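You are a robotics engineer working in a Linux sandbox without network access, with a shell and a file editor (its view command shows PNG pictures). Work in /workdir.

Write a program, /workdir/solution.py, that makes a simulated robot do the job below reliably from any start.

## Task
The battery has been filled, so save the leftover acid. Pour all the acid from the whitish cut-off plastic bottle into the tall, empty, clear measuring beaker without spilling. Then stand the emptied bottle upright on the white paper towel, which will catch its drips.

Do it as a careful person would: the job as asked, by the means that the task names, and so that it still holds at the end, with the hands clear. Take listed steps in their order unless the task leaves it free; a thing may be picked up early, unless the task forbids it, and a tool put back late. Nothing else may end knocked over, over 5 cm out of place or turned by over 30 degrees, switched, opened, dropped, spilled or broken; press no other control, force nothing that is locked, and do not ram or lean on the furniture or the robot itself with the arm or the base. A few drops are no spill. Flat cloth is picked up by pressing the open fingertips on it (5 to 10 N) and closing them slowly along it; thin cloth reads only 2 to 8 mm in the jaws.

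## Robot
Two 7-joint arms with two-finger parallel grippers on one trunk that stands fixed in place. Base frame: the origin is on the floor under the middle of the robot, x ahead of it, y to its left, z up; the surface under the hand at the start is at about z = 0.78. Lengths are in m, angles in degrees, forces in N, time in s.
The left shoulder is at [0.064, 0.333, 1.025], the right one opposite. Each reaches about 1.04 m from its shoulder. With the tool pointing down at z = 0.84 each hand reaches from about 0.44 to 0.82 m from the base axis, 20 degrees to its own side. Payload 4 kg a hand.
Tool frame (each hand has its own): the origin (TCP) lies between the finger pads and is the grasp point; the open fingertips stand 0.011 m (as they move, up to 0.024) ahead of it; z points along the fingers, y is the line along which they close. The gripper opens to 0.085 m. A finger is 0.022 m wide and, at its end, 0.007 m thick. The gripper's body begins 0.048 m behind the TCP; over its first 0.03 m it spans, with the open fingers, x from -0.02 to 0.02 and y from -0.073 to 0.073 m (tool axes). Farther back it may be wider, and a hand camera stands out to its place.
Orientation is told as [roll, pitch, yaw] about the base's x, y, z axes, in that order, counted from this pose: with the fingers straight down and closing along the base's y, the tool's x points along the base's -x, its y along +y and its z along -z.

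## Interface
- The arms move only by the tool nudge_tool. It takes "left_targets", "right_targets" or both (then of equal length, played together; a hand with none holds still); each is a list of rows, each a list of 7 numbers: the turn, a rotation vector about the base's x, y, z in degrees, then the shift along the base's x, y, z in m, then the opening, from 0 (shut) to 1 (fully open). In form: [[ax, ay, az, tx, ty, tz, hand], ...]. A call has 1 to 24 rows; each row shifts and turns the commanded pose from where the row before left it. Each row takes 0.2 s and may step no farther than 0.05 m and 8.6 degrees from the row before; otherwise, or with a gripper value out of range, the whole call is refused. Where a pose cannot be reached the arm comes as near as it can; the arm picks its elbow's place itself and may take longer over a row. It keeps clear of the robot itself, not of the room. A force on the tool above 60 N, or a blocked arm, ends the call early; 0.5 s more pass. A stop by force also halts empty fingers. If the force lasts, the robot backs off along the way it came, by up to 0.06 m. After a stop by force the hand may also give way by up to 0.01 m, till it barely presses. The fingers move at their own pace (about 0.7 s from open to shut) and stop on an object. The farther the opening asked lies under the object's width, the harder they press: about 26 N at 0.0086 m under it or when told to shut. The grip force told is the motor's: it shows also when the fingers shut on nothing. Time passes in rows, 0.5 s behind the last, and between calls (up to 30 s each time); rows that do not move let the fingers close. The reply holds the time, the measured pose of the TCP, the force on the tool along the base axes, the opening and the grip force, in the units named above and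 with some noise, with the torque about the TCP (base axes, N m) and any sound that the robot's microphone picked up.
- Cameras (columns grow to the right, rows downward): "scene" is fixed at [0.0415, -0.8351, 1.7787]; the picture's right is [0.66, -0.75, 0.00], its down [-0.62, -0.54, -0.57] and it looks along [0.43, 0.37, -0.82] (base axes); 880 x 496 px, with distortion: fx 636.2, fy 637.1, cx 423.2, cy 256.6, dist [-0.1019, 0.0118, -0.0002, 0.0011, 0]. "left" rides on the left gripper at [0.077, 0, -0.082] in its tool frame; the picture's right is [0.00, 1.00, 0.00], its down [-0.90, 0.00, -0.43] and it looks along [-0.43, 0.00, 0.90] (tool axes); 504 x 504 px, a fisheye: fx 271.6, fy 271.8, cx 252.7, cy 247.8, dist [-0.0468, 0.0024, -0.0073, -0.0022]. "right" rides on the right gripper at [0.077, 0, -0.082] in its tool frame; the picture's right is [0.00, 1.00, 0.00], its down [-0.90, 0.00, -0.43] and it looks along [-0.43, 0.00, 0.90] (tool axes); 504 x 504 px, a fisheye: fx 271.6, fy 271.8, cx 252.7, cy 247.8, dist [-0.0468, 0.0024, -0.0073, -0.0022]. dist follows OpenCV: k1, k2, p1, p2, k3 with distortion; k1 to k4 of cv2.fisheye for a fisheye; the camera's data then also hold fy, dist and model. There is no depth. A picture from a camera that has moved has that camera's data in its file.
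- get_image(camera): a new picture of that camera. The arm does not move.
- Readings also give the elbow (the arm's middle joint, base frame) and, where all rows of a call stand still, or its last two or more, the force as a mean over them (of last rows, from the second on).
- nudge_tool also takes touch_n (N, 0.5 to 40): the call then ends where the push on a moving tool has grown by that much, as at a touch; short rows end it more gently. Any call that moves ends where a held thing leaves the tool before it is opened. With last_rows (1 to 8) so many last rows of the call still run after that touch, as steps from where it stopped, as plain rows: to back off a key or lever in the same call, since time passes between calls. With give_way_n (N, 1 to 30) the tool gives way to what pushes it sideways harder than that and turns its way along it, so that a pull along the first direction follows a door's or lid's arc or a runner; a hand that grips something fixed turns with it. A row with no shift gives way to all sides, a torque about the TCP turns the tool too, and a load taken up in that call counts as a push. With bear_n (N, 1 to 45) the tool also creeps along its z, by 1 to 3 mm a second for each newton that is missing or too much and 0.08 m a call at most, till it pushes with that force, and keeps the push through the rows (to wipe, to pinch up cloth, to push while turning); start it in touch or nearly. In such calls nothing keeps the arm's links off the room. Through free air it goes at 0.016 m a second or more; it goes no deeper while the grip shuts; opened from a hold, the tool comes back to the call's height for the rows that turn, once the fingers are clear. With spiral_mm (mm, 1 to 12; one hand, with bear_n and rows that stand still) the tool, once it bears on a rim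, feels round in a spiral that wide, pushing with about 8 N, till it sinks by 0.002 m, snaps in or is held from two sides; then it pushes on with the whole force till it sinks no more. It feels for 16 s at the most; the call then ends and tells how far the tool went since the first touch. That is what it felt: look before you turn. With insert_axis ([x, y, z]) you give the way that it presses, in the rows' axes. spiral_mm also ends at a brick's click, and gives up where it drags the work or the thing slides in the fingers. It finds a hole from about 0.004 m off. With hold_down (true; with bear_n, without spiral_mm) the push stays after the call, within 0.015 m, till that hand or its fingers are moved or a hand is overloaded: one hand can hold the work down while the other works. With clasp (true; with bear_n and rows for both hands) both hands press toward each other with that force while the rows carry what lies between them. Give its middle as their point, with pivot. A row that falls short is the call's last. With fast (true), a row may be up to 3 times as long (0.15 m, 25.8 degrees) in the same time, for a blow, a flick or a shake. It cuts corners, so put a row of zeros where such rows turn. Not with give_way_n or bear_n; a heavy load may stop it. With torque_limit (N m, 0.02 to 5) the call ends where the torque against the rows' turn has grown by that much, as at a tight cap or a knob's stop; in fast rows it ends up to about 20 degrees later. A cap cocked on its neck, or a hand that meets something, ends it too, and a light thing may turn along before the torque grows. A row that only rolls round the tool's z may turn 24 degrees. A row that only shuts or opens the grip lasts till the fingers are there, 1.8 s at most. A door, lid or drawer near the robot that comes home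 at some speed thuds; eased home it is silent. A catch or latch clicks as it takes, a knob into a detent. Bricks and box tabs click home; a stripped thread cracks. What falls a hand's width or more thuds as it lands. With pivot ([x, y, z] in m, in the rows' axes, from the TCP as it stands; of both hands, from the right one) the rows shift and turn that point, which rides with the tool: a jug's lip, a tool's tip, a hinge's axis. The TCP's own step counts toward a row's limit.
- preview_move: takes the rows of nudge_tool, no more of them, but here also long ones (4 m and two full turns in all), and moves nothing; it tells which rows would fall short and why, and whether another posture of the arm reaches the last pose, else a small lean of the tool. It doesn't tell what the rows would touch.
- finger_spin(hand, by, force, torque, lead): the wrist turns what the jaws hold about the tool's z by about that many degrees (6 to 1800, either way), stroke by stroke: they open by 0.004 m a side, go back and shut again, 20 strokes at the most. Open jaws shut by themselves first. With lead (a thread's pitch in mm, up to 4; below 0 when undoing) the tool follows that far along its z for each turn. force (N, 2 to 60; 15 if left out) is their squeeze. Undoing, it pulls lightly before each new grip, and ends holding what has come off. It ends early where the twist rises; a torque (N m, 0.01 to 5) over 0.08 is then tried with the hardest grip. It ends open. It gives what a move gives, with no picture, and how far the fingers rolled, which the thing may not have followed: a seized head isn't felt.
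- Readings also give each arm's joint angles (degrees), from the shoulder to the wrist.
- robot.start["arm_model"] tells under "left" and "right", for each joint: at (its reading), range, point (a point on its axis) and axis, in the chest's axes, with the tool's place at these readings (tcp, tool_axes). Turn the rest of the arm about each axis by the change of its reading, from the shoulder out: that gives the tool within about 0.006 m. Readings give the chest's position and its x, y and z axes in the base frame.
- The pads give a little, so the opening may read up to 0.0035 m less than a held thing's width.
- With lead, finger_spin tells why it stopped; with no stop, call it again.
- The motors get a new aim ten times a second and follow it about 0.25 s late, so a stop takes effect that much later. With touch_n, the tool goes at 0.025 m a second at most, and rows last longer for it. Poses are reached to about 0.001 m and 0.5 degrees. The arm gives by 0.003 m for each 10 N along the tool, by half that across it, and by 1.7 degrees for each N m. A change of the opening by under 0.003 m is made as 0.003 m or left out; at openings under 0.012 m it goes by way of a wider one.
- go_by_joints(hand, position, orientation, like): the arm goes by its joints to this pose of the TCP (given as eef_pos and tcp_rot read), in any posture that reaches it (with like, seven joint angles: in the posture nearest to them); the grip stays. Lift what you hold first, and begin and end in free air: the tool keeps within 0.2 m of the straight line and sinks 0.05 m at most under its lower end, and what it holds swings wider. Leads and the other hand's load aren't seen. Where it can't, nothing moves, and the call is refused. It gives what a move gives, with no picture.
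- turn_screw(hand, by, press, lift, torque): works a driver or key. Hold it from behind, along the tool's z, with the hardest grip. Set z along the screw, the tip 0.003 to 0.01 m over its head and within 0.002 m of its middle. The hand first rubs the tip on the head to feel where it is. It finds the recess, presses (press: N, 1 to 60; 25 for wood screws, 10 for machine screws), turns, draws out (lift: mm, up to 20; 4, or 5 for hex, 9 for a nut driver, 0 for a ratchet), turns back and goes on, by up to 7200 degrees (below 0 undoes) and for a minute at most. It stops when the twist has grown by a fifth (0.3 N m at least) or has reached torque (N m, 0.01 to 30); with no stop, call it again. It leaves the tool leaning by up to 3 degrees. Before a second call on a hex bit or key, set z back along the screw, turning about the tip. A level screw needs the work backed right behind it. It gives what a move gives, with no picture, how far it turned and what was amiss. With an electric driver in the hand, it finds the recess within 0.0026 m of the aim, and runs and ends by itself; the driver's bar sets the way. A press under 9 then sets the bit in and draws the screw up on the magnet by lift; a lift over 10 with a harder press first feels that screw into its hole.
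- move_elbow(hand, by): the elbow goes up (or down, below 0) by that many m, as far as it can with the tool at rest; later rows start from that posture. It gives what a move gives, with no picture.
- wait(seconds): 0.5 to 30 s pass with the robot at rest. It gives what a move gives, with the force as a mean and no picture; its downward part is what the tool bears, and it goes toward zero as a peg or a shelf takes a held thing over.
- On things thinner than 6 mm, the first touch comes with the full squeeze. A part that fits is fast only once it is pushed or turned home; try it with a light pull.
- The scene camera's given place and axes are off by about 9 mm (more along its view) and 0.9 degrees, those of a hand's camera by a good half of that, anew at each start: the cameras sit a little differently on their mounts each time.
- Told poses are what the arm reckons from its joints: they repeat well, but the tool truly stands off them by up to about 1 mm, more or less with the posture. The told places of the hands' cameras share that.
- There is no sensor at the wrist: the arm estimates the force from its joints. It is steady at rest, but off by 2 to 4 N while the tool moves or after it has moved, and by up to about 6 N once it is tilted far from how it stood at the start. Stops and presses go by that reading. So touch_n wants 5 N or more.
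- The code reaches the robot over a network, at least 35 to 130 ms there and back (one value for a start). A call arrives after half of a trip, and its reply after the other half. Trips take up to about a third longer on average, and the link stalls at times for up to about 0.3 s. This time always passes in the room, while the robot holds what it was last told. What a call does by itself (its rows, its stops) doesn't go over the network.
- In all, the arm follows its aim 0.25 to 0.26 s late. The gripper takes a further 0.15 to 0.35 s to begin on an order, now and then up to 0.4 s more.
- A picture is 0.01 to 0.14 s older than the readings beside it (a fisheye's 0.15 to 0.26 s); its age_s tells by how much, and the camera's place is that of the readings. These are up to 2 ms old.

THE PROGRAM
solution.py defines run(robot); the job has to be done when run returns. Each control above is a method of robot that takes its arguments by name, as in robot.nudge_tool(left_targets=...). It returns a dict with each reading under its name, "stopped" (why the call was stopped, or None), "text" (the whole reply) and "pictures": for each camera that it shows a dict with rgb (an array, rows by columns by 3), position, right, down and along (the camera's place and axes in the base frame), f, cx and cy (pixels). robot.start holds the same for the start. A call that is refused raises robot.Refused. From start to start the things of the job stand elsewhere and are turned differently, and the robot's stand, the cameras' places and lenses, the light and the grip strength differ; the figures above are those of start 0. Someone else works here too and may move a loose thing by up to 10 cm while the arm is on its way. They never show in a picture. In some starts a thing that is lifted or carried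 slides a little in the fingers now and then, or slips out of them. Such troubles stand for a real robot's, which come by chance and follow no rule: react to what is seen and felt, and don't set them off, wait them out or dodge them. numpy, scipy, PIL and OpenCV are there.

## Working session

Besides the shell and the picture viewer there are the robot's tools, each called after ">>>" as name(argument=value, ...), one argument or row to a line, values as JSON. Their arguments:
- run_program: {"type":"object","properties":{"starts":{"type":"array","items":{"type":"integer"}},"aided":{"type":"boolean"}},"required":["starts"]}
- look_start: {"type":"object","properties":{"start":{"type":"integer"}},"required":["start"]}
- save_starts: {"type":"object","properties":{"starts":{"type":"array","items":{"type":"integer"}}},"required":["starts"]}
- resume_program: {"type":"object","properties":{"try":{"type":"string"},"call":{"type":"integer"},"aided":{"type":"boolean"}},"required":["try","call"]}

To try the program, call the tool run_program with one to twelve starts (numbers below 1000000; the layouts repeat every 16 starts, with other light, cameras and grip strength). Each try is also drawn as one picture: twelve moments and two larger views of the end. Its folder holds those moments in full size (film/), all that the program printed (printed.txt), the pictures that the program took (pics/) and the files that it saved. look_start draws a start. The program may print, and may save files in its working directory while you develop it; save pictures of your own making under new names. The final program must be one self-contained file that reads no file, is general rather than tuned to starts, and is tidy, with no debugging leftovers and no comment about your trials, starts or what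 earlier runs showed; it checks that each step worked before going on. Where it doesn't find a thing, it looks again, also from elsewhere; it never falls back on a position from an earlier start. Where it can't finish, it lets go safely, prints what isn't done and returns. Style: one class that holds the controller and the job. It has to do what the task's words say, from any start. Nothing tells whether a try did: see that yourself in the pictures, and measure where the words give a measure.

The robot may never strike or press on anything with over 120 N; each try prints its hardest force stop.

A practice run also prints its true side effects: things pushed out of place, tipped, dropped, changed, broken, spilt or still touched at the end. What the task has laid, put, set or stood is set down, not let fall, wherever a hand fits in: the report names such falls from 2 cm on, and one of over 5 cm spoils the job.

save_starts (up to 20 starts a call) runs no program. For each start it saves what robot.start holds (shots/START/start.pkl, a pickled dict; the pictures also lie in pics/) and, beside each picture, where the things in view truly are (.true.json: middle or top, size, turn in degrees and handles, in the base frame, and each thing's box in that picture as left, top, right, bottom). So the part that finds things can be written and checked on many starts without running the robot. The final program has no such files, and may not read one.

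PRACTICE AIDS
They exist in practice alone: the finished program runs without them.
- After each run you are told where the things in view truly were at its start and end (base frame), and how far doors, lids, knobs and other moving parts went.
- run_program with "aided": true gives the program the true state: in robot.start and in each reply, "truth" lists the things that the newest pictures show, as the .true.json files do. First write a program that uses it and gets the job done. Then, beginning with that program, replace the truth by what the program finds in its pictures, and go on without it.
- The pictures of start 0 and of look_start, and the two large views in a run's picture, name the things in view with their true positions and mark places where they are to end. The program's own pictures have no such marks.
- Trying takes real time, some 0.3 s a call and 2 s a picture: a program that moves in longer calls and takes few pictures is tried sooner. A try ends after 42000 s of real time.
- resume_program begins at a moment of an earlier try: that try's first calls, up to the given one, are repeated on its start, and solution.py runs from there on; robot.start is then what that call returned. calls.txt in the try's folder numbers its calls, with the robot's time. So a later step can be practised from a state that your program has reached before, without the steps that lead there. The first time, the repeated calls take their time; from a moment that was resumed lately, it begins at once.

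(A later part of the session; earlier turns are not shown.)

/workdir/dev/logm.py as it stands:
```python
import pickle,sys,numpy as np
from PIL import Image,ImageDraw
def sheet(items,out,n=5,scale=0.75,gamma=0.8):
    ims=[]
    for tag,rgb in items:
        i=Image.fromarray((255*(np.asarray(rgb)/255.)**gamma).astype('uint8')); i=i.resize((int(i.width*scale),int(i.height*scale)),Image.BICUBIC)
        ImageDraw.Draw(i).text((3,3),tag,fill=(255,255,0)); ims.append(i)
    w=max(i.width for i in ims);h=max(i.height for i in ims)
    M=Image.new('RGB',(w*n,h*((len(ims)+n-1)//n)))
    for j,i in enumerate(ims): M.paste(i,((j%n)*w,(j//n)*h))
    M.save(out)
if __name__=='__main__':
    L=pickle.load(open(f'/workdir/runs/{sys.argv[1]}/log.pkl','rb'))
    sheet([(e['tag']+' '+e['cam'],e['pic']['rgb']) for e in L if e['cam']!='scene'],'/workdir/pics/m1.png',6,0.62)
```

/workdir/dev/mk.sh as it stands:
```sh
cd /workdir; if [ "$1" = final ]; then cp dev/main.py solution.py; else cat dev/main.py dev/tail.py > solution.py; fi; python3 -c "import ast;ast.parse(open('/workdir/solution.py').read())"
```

>>> run_program(
  starts=[66,67,68,69,70,71,72,73,74,75,76,77],
)

```text
start 66: the program ran to its end; ended at 163 s after 98 calls; force stops 0; side effects: none; picture: runs/029_start66/film.png
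truly, at the start (base frame, m): cut-off plastic bottle middle [0.416, -0.447, 0.843], turned 25.0 degrees; tall measuring beaker middle [0.336, -0.674, 0.84], turned -48.0 degrees; white paper towel middle [0.38, -0.18, 0.781], its own corners [[0.318, -0.115, 0.783], [0.318, -0.245, 0.784], [0.442, -0.245, 0.78], [0.442, -0.116, 0.782]], 100% lying open; blue T-handle wrench middle [0.664, -0.167, 0.786], turned -114.0 degrees; white business card middle [0.568, -0.243, 0.78], turned 0.0 degrees
truly, at the end (base frame, m): cut-off plastic bottle middle [0.38, -0.18, 0.843], turned 100.0 degrees; tall measuring beaker middle [0.336, -0.674, 0.84], turned -48.0 degrees; white paper towel middle [0.38, -0.18, 0.781], its own corners [[0.318, -0.115, 0.783], [0.318, -0.245, 0.784], [0.442, -0.245, 0.78], [0.442, -0.116, 0.782]], 100% lying open; white business card middle [0.568, -0.243, 0.78], turned 0.0 degrees; blue and yellow business card middle [0.568, -0.299, 0.78], turned 0.0 degrees; blue T-handle wrench middle [0.664, -0.167, 0.786], turned -114.0 degrees; red flux brush middle [0.651, 0.396, 0.793], turned -37.0 degrees; wallet flap middle [0.636, 0.272, 0.795], turned to -0.0 degrees (shut 0.0, open 178.0); open motorcycle battery middle [0.711, -0.203, 0.824], turned -91.0 degrees; red flux brush middle [0.66, 0.423, 0.793], turned -36.0 degrees; black wallet middle [0.636, 0.272, 0.788], turned -115.0 degrees; dark green tea tin middle [0.794, 0.391, 0.868], turned -90.0 degrees
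truly, parts that move: wallet flap turns from 0 (shut) to 178 (open) degrees: -0 at the start, -0 to -0 on the way, -0 at the end; voltmeter clip jaw turns from 0 (shut) to 27 (open) degrees: -0 at the start, -0 to -0 on the way, -0 at the end; wide syringe plunger slides from 0 (shut) to 42 (open) mm: -0 at the start, -0 to -0 on the way, -0 at the end; tweezers arm turns from 0 (shut) to 5 (open) degrees: -0 at the start, -0 to -0 on the way, -0 at the end; voltmeter dial turns from 0 (shut) to 55 (open) degrees: 0 at the start, 0 to 0 on the way, 0 at the end
Starting over: the bottle is not where it was
Done: the acid is in the beaker and the bottle stands on the towel.

start 67: the program ran to its end; ended at 125 s after 74 calls; force stops 0; side effects: none; picture: runs/029_start67/film.png
truly, at the start (base frame, m): cut-off plastic bottle middle [0.486, -0.399, 0.843], turned 86.0 degrees; tall measuring beaker middle [0.467, -0.655, 0.84], turned -180.0 degrees; white paper towel middle [0.38, -0.13, 0.781], its own corners [[0.318, -0.065, 0.783], [0.318, -0.195, 0.784], [0.442, -0.195, 0.78], [0.442, -0.066, 0.782]], 100% lying open; tarnished steel ruler middle [0.618, -0.5, 0.781], turned -91.0 degrees; white business card middle [0.568, -0.193, 0.78], turned 0.0 degrees
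truly, at the end (base frame, m): cut-off plastic bottle middle [0.377, -0.127, 0.843], turned 118.0 degrees; tall measuring beaker middle [0.467, -0.655, 0.84], turned -180.0 degrees; white paper towel middle [0.38, -0.13, 0.781], its own corners [[0.318, -0.065, 0.783], [0.318, -0.195, 0.784], [0.442, -0.195, 0.78], [0.442, -0.066, 0.782]], 100% lying open; white business card middle [0.568, -0.193, 0.78], turned 0.0 degrees; blue and yellow business card middle [0.568, -0.249, 0.78], turned 0.0 degrees; wallet flap middle [0.636, 0.322, 0.795], turned to -0.0 degrees (shut 0.0, open 178.0); blue T-handle wrench middle [0.664, -0.117, 0.786], turned -114.0 degrees; black wallet middle [0.636, 0.322, 0.788], turned -115.0 degrees; red flux brush middle [0.651, 0.446, 0.793], turned -37.0 degrees; red flux brush middle [0.66, 0.473, 0.793], turned -36.0 degrees; open motorcycle battery middle [0.711, -0.153, 0.824], turned -91.0 degrees; dark green tea tin middle [0.794, 0.441, 0.868], turned -90.0 degrees; white glue tube cap middle [0.727, 0.267, 0.795], turned -105.0 degrees; yellow glue tube middle [0.733, 0.296, 0.789], turned -105.0 degrees
truly, parts that move: wallet flap turns from 0 (shut) to 178 (open) degrees: -0 at the start, -0 to -0 on the way, -0 at the end; voltmeter clip jaw turns from 0 (shut) to 27 (open) degrees: -0 at the start, -0 to -0 on the way, -0 at the end; wide syringe plunger slides from 0 (shut) to 42 (open) mm: -0 at the start, -0 to -0 on the way, -0 at the end; thin syringe plunger slides from 0 (shut) to 57 (open) mm: -0 at the start, -0 to -0 on the way, -0 at the end; tweezers arm turns from 0 (shut) to 5 (open) degrees: -0 at the start, -0 to -0 on the way, -0 at the end; voltmeter dial turns from 0 (shut) to 55 (open) degrees: 0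 at the start, 0 to 0 on the way, 0 at the end
Done: the acid is in the beaker and the bottle stands on the towel.

start 68: the program ran to its end; ended at 107 s after 64 calls; force stops 0; side effects: none; picture: runs/029_start68/film.png
truly, at the start (base frame, m): cut-off plastic bottle middle [0.299, -0.313, 0.843], turned -78.0 degrees; tall measuring beaker middle [0.467, -0.456, 0.84], turned -143.0 degrees; white paper towel middle [0.38, -0.13, 0.781], its own corners [[0.318, -0.065, 0.783], [0.318, -0.195, 0.784], [0.442, -0.195, 0.78], [0.442, -0.066, 0.782]], 100% lying open; tarnished steel ruler middle [0.618, -0.5, 0.781], turned -91.0 degrees; white business card middle [0.568, -0.193, 0.78], turned 0.0 degrees; blue T-handle wrench middle [0.664, -0.117, 0.786], turned -114.0 degrees
truly, at the end (base frame, m): cut-off plastic bottle middle [0.38, -0.13, 0.843], turned -70.0 degrees; tall measuring beaker middle [0.467, -0.456, 0.84], turned -143.0 degrees; white paper towel middle [0.38, -0.13, 0.781], its own corners [[0.318, -0.065, 0.783], [0.318, -0.195, 0.784], [0.442, -0.195, 0.78], [0.442, -0.066, 0.782]], 100% lying open; white business card middle [0.568, -0.193, 0.78], turned 0.0 degrees; blue and yellow business card middle [0.568, -0.249, 0.78], turned 0.0 degrees; blue T-handle wrench middle [0.664, -0.117, 0.786], turned -114.0 degrees; wallet flap middle [0.636, 0.322, 0.795], turned to -0.0 degrees (shut 0.0, open 178.0); black wallet middle [0.636, 0.322, 0.788], turned -115.0 degrees; red flux brush middle [0.651, 0.446, 0.793], turned -37.0 degrees; open motorcycle battery middle [0.711, -0.153, 0.824], turned -91.0 degrees; red flux brush middle [0.66, 0.473, 0.793], turned -36.0 degrees; dark green tea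 tin middle [0.794, 0.441, 0.868], turned -90.0 degrees; white glue tube cap middle [0.727, 0.267, 0.795], turned -105.0 degrees; yellow glue tube middle [0.733, 0.296, 0.789], turned -105.0 degrees
truly, parts that move: wallet flap turns from 0 (shut) to 178 (open) degrees: -0 at the start, -0 to -0 on the way, -0 at the end; voltmeter clip jaw turns from 0 (shut) to 27 (open) degrees: -0 at the start, -0 to -0 on the way, -0 at the end; wide syringe plunger slides from 0 (shut) to 42 (open) mm: -0 at the start, -0 to -0 on the way, -0 at the end; tweezers arm turns from 0 (shut) to 5 (open) degrees: -0 at the start, -0 to -0 on the way, -0 at the end
Done: the acid is in the beaker and the bottle stands on the towel.

start 69: the program ran to its end; ended at 117 s after 63 calls; force stops 0; side effects: none; picture: runs/029_start69/film.png
truly, at the start (base frame, m): cut-off plastic bottle middle [0.362, -0.454, 0.843], turned 74.0 degrees; tall measuring beaker middle [0.33, -0.628, 0.84], turned -21.0 degrees; white paper towel middle [0.38, -0.18, 0.781], its own corners [[0.318, -0.115, 0.783], [0.318, -0.245, 0.784], [0.442, -0.245, 0.78], [0.442, -0.116, 0.782]], 100% lying open; blue T-handle wrench middle [0.664, -0.167, 0.786], turned -114.0 degrees; white business card middle [0.568, -0.243, 0.78], turned 0.0 degrees
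truly, at the end (base frame, m): cut-off plastic bottle middle [0.38, -0.175, 0.843], turned 110.0 degrees; tall measuring beaker middle [0.33, -0.628, 0.84], turned -21.0 degrees; white paper towel middle [0.38, -0.18, 0.781], its own corners [[0.318, -0.115, 0.783], [0.318, -0.245, 0.784], [0.442, -0.245, 0.78], [0.442, -0.116, 0.782]], 100% lying open; white business card middle [0.568, -0.243, 0.78], turned 0.0 degrees; blue and yellow business card middle [0.568, -0.299, 0.78], turned 0.0 degrees; blue T-handle wrench middle [0.664, -0.167, 0.786], turned -114.0 degrees; red flux brush middle [0.651, 0.396, 0.793], turned -37.0 degrees; wallet flap middle [0.636, 0.272, 0.795], turned to -0.0 degrees (shut 0.0, open 178.0); red flux brush middle [0.66, 0.423, 0.793], turned -36.0 degrees; black wallet middle [0.636, 0.272, 0.788], turned -115.0 degrees; open motorcycle battery middle [0.711, -0.203, 0.824], turned -91.0 degrees; dark green tea tin middle [0.794, 0.391, 0.868], turned -90.0 degrees
truly, parts that move: wallet flap turns from 0 (shut) to 178 (open) degrees: -0 at the start, -0 to -0 on the way, -0 at the end; voltmeter clip jaw turns from 0 (shut) to 27 (open) degrees: -0 at the start, -0 to -0 on the way, -0 at the end; wide syringe plunger slides from 0 (shut) to 42 (open) mm: -0 at the start, -0 to -0 on the way, -0 at the end; tweezers arm turns from 0 (shut) to 5 (open) degrees: -0 at the start, -0 to -0 on the way, -0 at the end
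Done: the acid is in the beaker and the bottle stands on the towel.

start 70: the program ran to its end; ended at 112 s after 64 calls; force stops 0; side effects: none; picture: runs/029_start70/film.png
truly, at the start (base frame, m): cut-off plastic bottle middle [0.35, -0.428, 0.843], turned 102.0 degrees; tall measuring beaker middle [0.395, -0.558, 0.84], turned 59.0 degrees; white paper towel middle [0.38, -0.13, 0.781], its own corners [[0.318, -0.065, 0.783], [0.318, -0.195, 0.784], [0.442, -0.195, 0.78], [0.442, -0.066, 0.782]], 100% lying open; white business card middle [0.568, -0.193, 0.78], turned 0.0 degrees; blue T-handle wrench middle [0.664, -0.117, 0.786], turned -114.0 degrees; open motorcycle battery middle [0.711, -0.153, 0.824], turned -91.0 degrees; blue and yellow business card middle [0.568, -0.249, 0.78], turned 0.0 degrees; tarnished steel ruler middle [0.618, -0.5, 0.781], turned -91.0 degrees
truly, at the end (base frame, m): cut-off plastic bottle middle [0.38, -0.128, 0.843], turned 110.0 degrees; tall measuring beaker middle [0.395, -0.558, 0.84], turned 59.0 degrees; white paper towel middle [0.38, -0.13, 0.781], its own corners [[0.318, -0.065, 0.783], [0.318, -0.195, 0.784], [0.442, -0.195, 0.78], [0.442, -0.066, 0.782]], 100% lying open; white business card middle [0.568, -0.193, 0.78], turned 0.0 degrees; blue and yellow business card middle [0.568, -0.249, 0.78], turned 0.0 degrees; blue T-handle wrench middle [0.664, -0.117, 0.786], turned -114.0 degrees; wallet flap middle [0.636, 0.322, 0.795], turned to -0.0 degrees (shut 0.0, open 178.0); black wallet middle [0.636, 0.322, 0.788], turned -115.0 degrees; red flux brush middle [0.651, 0.446, 0.793], turned -37.0 degrees; open motorcycle battery middle [0.711, -0.153, 0.824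], turned -91.0 degrees; red flux brush middle [0.66, 0.473, 0.793], turned -36.0 degrees; dark green tea tin middle [0.794, 0.441, 0.868], turned -90.0 degrees; white glue tube cap middle [0.727, 0.267, 0.795], turned -105.0 degrees; yellow glue tube middle [0.733, 0.296, 0.789], turned -105.0 degrees
truly, parts that move: wallet flap turns from 0 (shut) to 178 (open) degrees: -0 at the start, -0 to -0 on the way, -0 at the end; voltmeter clip jaw turns from 0 (shut) to 27 (open) degrees: -0 at the start, -0 to -0 on the way, -0 at the end; wide syringe plunger slides from 0 (shut) to 42 (open) mm: -0 at the start, -0 to -0 on the way, -0 at the end; tweezers arm turns from 0 (shut) to 5 (open) degrees: -0 at the start, -0 to -0 on the way, -0 at the end
Done: the acid is in the beaker and the bottle stands on the towel.

start 71: the program ran to its end; ended at 143 s after 80 calls; force stops 0; side effects: none; picture: runs/029_start71/film.png
truly, at the start (base frame, m): cut-off plastic bottle middle [0.295, -0.271, 0.843], turned 176.0 degrees; tall measuring beaker middle [0.242, -0.451, 0.84], turned 134.0 degrees; white paper towel middle [0.33, -0.08, 0.781], its own corners [[0.268, -0.015, 0.783], [0.268, -0.145, 0.784], [0.392, -0.145, 0.78], [0.392, -0.016, 0.782]], 100% lying open; white business card middle [0.518, -0.143, 0.78], turned 0.0 degrees; open motorcycle battery middle [0.661, -0.103, 0.824], turned -91.0 degrees; blue T-handle wrench middle [0.614, -0.067, 0.786], turned -114.0 degrees; blue and yellow business card middle [0.518, -0.199, 0.78], turned 0.0 degrees
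truly, at the end (base frame, m): cut-off plastic bottle middle [0.331, -0.083, 0.843], turned 120.0 degrees; tall measuring beaker middle [0.242, -0.451, 0.84], turned 134.0 degrees; white paper towel middle [0.33, -0.08, 0.781], its own corners [[0.268, -0.015, 0.783], [0.268, -0.145, 0.784], [0.392, -0.145, 0.78], [0.392, -0.015, 0.782]], 100% lying open; white business card middle [0.518, -0.143, 0.78], turned 0.0 degrees; blue and yellow business card middle [0.518, -0.199, 0.78], turned 0.0 degrees; wallet flap middle [0.586, 0.372, 0.795], turned to -0.0 degrees (shut 0.0, open 178.0); black wallet middle [0.586, 0.372, 0.788], turned -115.0 degrees; blue T-handle wrench middle [0.614, -0.067, 0.786], turned -114.0 degrees; red flux brush middle [0.601, 0.496, 0.793], turned -37.0 degrees; white glue tube cap middle [0.677, 0.317, 0.795], turned -105.0 degrees; dark green tea tin middle [0.744, 0.491, 0.868], turned -90.0 degrees; yellow glue tube middle [0.683, 0.346, 0.789], turned -105.0 degrees; red flux brush middle [0.61, 0.523, 0.793], turned -36.0 degrees; open motorcycle battery middle [0.661, -0.103, 0.824], turned -91.0 degrees; black-lead clip middle [0.702, 0.326, 0.785], turned 102.0 degrees; black-lead clip jaw middle [0.712, 0.326, 0.785], turned to -0.0 degrees (shut 0.0, open 27.0)
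truly, parts that move: wallet flap turns from 0 (shut) to 178 (open) degrees: -0 at the start, -0 to -0 on the way, -0 at the end; black-lead clip jaw turns from 0 (shut) to 27 (open) degrees: -0 at the start, -0 to -0 on the way, -0 at the end; red-lead clip jaw turns from 0 (shut) to 27 (open) degrees: -0 at the start, -0 to -0 on the way, -0 at the end; wide syringe plunger slides from 0 (shut) to 42 (open) mm: -0 at the start, -0 to -0 on the way, -0 at the end; voltmeter clip jaw turns from 0 (shut) to 27 (open) degrees: -0 at the start, -0 to -0 on the way, -0 at the end; voltmeter dial turns from 0 (shut) to 55 (open) degrees: 0 at the start, 0 to 0 on the way, 0 at the end
Done: the acid is in the beaker and the bottle stands on the towel.

start 72: the program ran to its end; ended at 112 s after 64 calls; force stops 0; side effects: none; picture: runs/029_start72/film.png
truly, at the start (base frame, m): cut-off plastic bottle middle [0.483, -0.317, 0.843], turned 95.0 degrees; tall measuring beaker middle [0.494, -0.518, 0.84], turned -15.0 degrees; white paper towel middle [0.43, -0.08, 0.781], its own corners [[0.368, -0.015, 0.783], [0.368, -0.145, 0.784], [0.492, -0.145, 0.78], [0.492, -0.016, 0.782]], 100% lying open
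truly, at the end (base frame, m): cut-off plastic bottle middle [0.428, -0.079, 0.843], turned 130.0 degrees; tall measuring beaker middle [0.494, -0.518, 0.84], turned -15.0 degrees; white paper towel middle [0.43, -0.08, 0.781], its own corners [[0.368, -0.015, 0.783], [0.368, -0.145, 0.784], [0.492, -0.145, 0.78], [0.492, -0.016, 0.782]], 100% lying open; white business card middle [0.618, -0.142, 0.78], turned 1.0 degrees; blue and yellow business card middle [0.618, -0.198, 0.78], turned 1.0 degrees; blue T-handle wrench middle [0.714, -0.067, 0.786], turned -114.0 degrees; wallet flap middle [0.686, 0.372, 0.795], turned to -0.0 degrees (shut 0.0, open 178.0); black wallet middle [0.686, 0.372, 0.788], turned -115.0 degrees; open motorcycle battery middle [0.761, -0.102, 0.824], turned -91.0 degrees; red flux brush middle [0.701, 0.496, 0.793], turned -37.0 degrees
truly, parts that move: wallet flap turns from 0 (shut) to 178 (open) degrees: -0 at the start, -0 to -0 on the way, -0 at the end; voltmeter clip jaw turns from 0 (shut) to 27 (open) degrees: -0 at the start, -0 to -0 on the way, -0 at the end; wide syringe plunger slides from 0 (shut) to 42 (open) mm: -0 at the start, -0 to -0 on the way, -0 at the end; tweezers arm turns from 0 (shut) to 5 (open) degrees: -0 at the start, -0 to -0 on the way, -0 at the end; voltmeter dial turns from 0 (shut) to 55 (open) degrees: 0 at the start, 0 to 0 on the way, 0 at the end
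Done: the acid is in the beaker and the bottle stands on the towel.

start 73: the program ran to its end; ended at 154 s after 94 calls; force stops 0; side effects: none; picture: runs/029_start73/film.png
truly, at the start (base frame, m): cut-off plastic bottle middle [0.519, -0.337, 0.843], turned 140.0 degrees; tall measuring beaker middle [0.518, -0.596, 0.84], turned 18.0 degrees; white paper towel middle [0.43, -0.13, 0.781], its own corners [[0.368, -0.065, 0.783], [0.368, -0.195, 0.784], [0.492, -0.195, 0.78], [0.492, -0.066, 0.782]], 100% lying open
truly, at the end (base frame, m): cut-off plastic bottle middle [0.43, -0.132, 0.843], turned 110.0 degrees; tall measuring beaker middle [0.518, -0.596, 0.84], turned 18.0 degrees; white paper towel middle [0.43, -0.13, 0.781], its own corners [[0.368, -0.065, 0.783], [0.368, -0.195, 0.784], [0.492, -0.196, 0.78], [0.492, -0.066, 0.782]], 100% lying open; white business card middle [0.618, -0.193, 0.78], turned 0.0 degrees; blue and yellow business card middle [0.618, -0.249, 0.78], turned 0.0 degrees; blue T-handle wrench middle [0.714, -0.117, 0.786], turned -114.0 degrees; wallet flap middle [0.686, 0.322, 0.795], turned to -0.0 degrees (shut 0.0, open 178.0); open motorcycle battery middle [0.761, -0.153, 0.824], turned -91.0 degrees; black wallet middle [0.686, 0.322, 0.788], turned -115.0 degrees; red flux brush middle [0.701, 0.446, 0.793], turned -37.0 degrees; red flux brush middle [0.71, 0.473, 0.793], turned -36.0 degrees
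truly, parts that move: wallet flap turns from 0 (shut) to 178 (open) degrees: -0 at the start, -0 to -0 on the way, -0 at the end; voltmeter clip jaw turns from 0 (shut) to 27 (open) degrees: -0 at the start, -0 to -0 on the way, -0 at the end; wide syringe plunger slides from 0 (shut) to 42 (open) mm: -0 at the start, -0 to -0 on the way, -0 at the end; tweezers arm turns from 0 (shut) to 5 (open) degrees: -0 at the start, -0 to -0 on the way, -0 at the end; voltmeter dial turns from 0 (shut) to 55 (open) degrees: 0 at the start, 0 to 0 on the way, 0 at the end
Done: the acid is in the beaker and the bottle stands on the towel.

start 74: the program ran to its end; ended at 192 s after 112 calls; force stops 0; side effects: none; picture: runs/029_start74/film.png
truly, at the start (base frame, m): cut-off plastic bottle middle [0.395, -0.37, 0.843], turned -24.0 degrees; tall measuring beaker middle [0.377, -0.574, 0.84], turned 156.0 degrees; white paper towel middle [0.38, -0.13, 0.781], its own corners [[0.318, -0.065, 0.783], [0.318, -0.195, 0.784], [0.442, -0.195, 0.78], [0.442, -0.066, 0.782]], 100% lying open; blue T-handle wrench middle [0.664, -0.117, 0.786], turned -114.0 degrees; white business card middle [0.568, -0.193, 0.78], turned 0.0 degrees; open motorcycle battery middle [0.711, -0.153, 0.824], turned -91.0 degrees
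truly, at the end (base frame, m): cut-off plastic bottle middle [0.381, -0.13, 0.843], turned -70.0 degrees; tall measuring beaker middle [0.377, -0.574, 0.84], turned 156.0 degrees; white paper towel middle [0.38, -0.13, 0.781], its own corners [[0.318, -0.065, 0.783], [0.318, -0.195, 0.784], [0.442, -0.195, 0.78], [0.442, -0.066, 0.782]], 100% lying open; white business card middle [0.568, -0.193, 0.78], turned 0.0 degrees; blue and yellow business card middle [0.568, -0.249, 0.78], turned 0.0 degrees; blue T-handle wrench middle [0.664, -0.117, 0.786], turned -114.0 degrees; wallet flap middle [0.636, 0.322, 0.795], turned to -0.0 degrees (shut 0.0, open 178.0); black wallet middle [0.636, 0.322, 0.788], turned -115.0 degrees; red flux brush middle [0.651, 0.446, 0.793], turned -37.0 degrees; open motorcycle battery middle [0.711, -0.153, 0.824], turned -91.0 degrees; red flux brush middle [0.66, 0.473, 0.793], turned -36.0 degrees; dark green tea tin middle [0.794, 0.441, 0.868], turned -90.0 degrees; white glue tube cap middle [0.727, 0.267, 0.795], turned -105.0 degrees; yellow glue tube middle [0.733, 0.296, 0.789], turned -105.0 degrees
truly, parts that move: wallet flap turns from 0 (shut) to 178 (open) degrees: -0 at the start, -0 to -0 on the way, -0 at the end; voltmeter clip jaw turns from 0 (shut) to 27 (open) degrees: -0 at the start, -0 to -0 on the way, -0 at the end; wide syringe plunger slides from 0 (shut) to 42 (open) mm: -0 at the start, -0 to -0 on the way, -0 at the end; tweezers arm turns from 0 (shut) to 5 (open) degrees: -0 at the start, -0 to -0 on the way, -0 at the end
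Starting over: the bottle has slid too far in the fingers
Done: the acid is in the beaker and the bottle stands on the towel.

start 75: the program ran to its end; ended at 203 s after 123 calls; force stops 0; side effects: none; picture: runs/029_start75/film.png
truly, at the start (base frame, m): cut-off plastic bottle middle [0.333, -0.348, 0.843], turned -178.0 degrees; tall measuring beaker middle [0.373, -0.488, 0.84], turned -175.0 degrees; white paper towel middle [0.38, -0.18, 0.781], its own corners [[0.318, -0.115, 0.783], [0.318, -0.245, 0.784], [0.442, -0.245, 0.78], [0.442, -0.116, 0.782]], 100% lying open
truly, at the end (base frame, m): cut-off plastic bottle middle [0.381, -0.179, 0.844], turned 100.0 degrees; tall measuring beaker middle [0.373, -0.488, 0.84], turned -175.0 degrees; white paper towel middle [0.38, -0.18, 0.781], its own corners [[0.318, -0.115, 0.783], [0.318, -0.245, 0.783], [0.442, -0.245, 0.78], [0.442, -0.116, 0.782]], 100% lying open; white business card middle [0.568, -0.243, 0.78], turned 0.0 degrees; blue and yellow business card middle [0.568, -0.299, 0.78], turned 0.0 degrees; blue T-handle wrench middle [0.664, -0.167, 0.786], turned -114.0 degrees; red flux brush middle [0.651, 0.396, 0.793], turned -37.0 degrees; open motorcycle battery middle [0.711, -0.203, 0.824], turned -91.0 degrees; wallet flap middle [0.636, 0.272, 0.795], turned to -0.0 degrees (shut 0.0, open 178.0); red flux brush middle [0.66, 0.423, 0.793], turned -36.0 degrees; black wallet middle [0.636, 0.272, 0.788], turned -115.0 degrees; dark green tea tin middle [0.794, 0.391, 0.868], turned -90.0 degrees
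truly, parts that move: wallet flap turns from 0 (shut) to 178 (open) degrees: -0 at the start, -0 to -0 on the way, -0 at the end; voltmeter clip jaw turns from 0 (shut) to 27 (open) degrees: -0 at the start, -0 to -0 on the way, -0 at the end; wide syringe plunger slides from 0 (shut) to 42 (open) mm: -0 at the start, -0 to -0 on the way, -0 at the end
Starting over: the bottle has slid too far in the fingers
Done: the acid is in the beaker and the bottle stands on the towel.

start 76: the program ran to its end; ended at 121 s after 69 calls; force stops 0; side effects: none; picture: runs/029_start76/film.png
truly, at the start (base frame, m): cut-off plastic bottle middle [0.343, -0.316, 0.843], turned 91.0 degrees; tall measuring beaker middle [0.463, -0.433, 0.84], turned 19.0 degrees; white paper towel middle [0.38, -0.08, 0.781], its own corners [[0.318, -0.015, 0.783], [0.318, -0.145, 0.784], [0.442, -0.145, 0.78], [0.442, -0.016, 0.782]], 100% lying open; white business card middle [0.568, -0.143, 0.78], turned 0.0 degrees; blue and yellow business card middle [0.568, -0.199, 0.78], turned 0.0 degrees; open motorcycle battery middle [0.711, -0.103, 0.824], turned -91.0 degrees; blue T-handle wrench middle [0.664, -0.067, 0.786], turned -114.0 degrees; tarnished steel ruler middle [0.618, -0.45, 0.781], turned -91.0 degrees
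truly, at the end (base frame, m): cut-off plastic bottle middle [0.377, -0.077, 0.844], turned 120.0 degrees; tall measuring beaker middle [0.463, -0.433, 0.84], turned 19.0 degrees; white paper towel middle [0.38, -0.08, 0.781], its own corners [[0.318, -0.015, 0.783], [0.318, -0.145, 0.784], [0.442, -0.145, 0.78], [0.442, -0.016, 0.782]], 100% lying open; white business card middle [0.568, -0.143, 0.78], turned 0.0 degrees; blue and yellow business card middle [0.568, -0.199, 0.78], turned 0.0 degrees; wallet flap middle [0.636, 0.372, 0.795], turned to -0.0 degrees (shut 0.0, open 178.0); blue T-handle wrench middle [0.664, -0.067, 0.786], turned -114.0 degrees; black wallet middle [0.636, 0.372, 0.788], turned -115.0 degrees; red flux brush middle [0.651, 0.496, 0.793], turned -37.0 degrees; open motorcycle battery middle [0.711, -0.103, 0.824], turned -91.0 degrees; red flux brush middle [0.66, 0.523, 0.793], turned -36.0 degrees; white glue tube cap middle [0.727, 0.317, 0.795], turned -105.0 degrees; yellow glue tube middle [0.733, 0.346, 0.789], turned -105.0 degrees; dark green tea tin middle [0.794, 0.491, 0.868], turned -90.0 degrees
truly, parts that move: wallet flap turns from 0 (shut) to 178 (open) degrees: -0 at the start, -0 to -0 on the way, -0 at the end; voltmeter clip jaw turns from 0 (shut) to 27 (open) degrees: -0 at the start, -0 to -0 on the way, -0 at the end; voltmeter dial turns from 0 (shut) to 55 (open) degrees: 0 at the start, 0 to 0 on the way, 0 at the end; wide syringe plunger slides from 0 (shut) to 42 (open) mm: -0 at the start, -0 to -0 on the way, -0 at the end; tweezers arm turns from 0 (shut) to 5 (open) degrees: -0 at the start, -0 to -0 on the way, -0 at the end
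Done: the acid is in the beaker and the bottle stands on the towel.

start 77: the program ran to its end; ended at 121 s after 74 calls; force stops 0; side effects: none; picture: runs/029_start77/film.png
truly, at the start (base frame, m): cut-off plastic bottle middle [0.411, -0.394, 0.843], turned 82.0 degrees; tall measuring beaker middle [0.288, -0.459, 0.84], turned 172.0 degrees; white paper towel middle [0.38, -0.18, 0.781], its own corners [[0.318, -0.115, 0.783], [0.318, -0.245, 0.784], [0.442, -0.245, 0.78], [0.442, -0.116, 0.782]], 100% lying open; blue T-handle wrench middle [0.664, -0.167, 0.786], turned -114.0 degrees; white business card middle [0.568, -0.243, 0.78], turned 0.0 degrees; tarnished steel ruler middle [0.618, -0.55, 0.781], turned -91.0 degrees; open motorcycle battery middle [0.711, -0.203, 0.824], turned -91.0 degrees
truly, at the end (base frame, m): cut-off plastic bottle middle [0.379, -0.179, 0.843], turned 101.0 degrees; tall measuring beaker middle [0.288, -0.459, 0.84], turned 172.0 degrees; white paper towel middle [0.38, -0.18, 0.781], its own corners [[0.318, -0.115, 0.783], [0.318, -0.245, 0.784], [0.442, -0.245, 0.78], [0.442, -0.116, 0.782]], 100% lying open; white business card middle [0.568, -0.243, 0.78], turned 0.0 degrees; blue and yellow business card middle [0.568, -0.299, 0.78], turned 0.0 degrees; blue T-handle wrench middle [0.664, -0.167, 0.786], turned -114.0 degrees; red flux brush middle [0.651, 0.396, 0.793], turned -37.0 degrees; open motorcycle battery middle [0.711, -0.203, 0.824], turned -91.0 degrees; wallet flap middle [0.636, 0.272, 0.795], turned to -0.0 degrees (shut 0.0, open 178.0); red flux brush middle [0.66, 0.423, 0.793], turned -36.0 degrees; black wallet middle [0.636, 0.272, 0.788], turned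 -115.0 degrees; dark green tea tin middle [0.794, 0.391, 0.868], turned -90.0 degrees
truly, parts that move: wallet flap turns from 0 (shut) to 178 (open) degrees: -0 at the start, -0 to -0 on the way, -0 at the end; voltmeter clip jaw turns from 0 (shut) to 27 (open) degrees: -0 at the start, -0 to -0 on the way, -0 at the end; wide syringe plunger slides from 0 (shut) to 42 (open) mm: -0 at the start, -0 to -0 on the way, -0 at the end
Done: the acid is in the beaker and the bottle stands on the towel.
```

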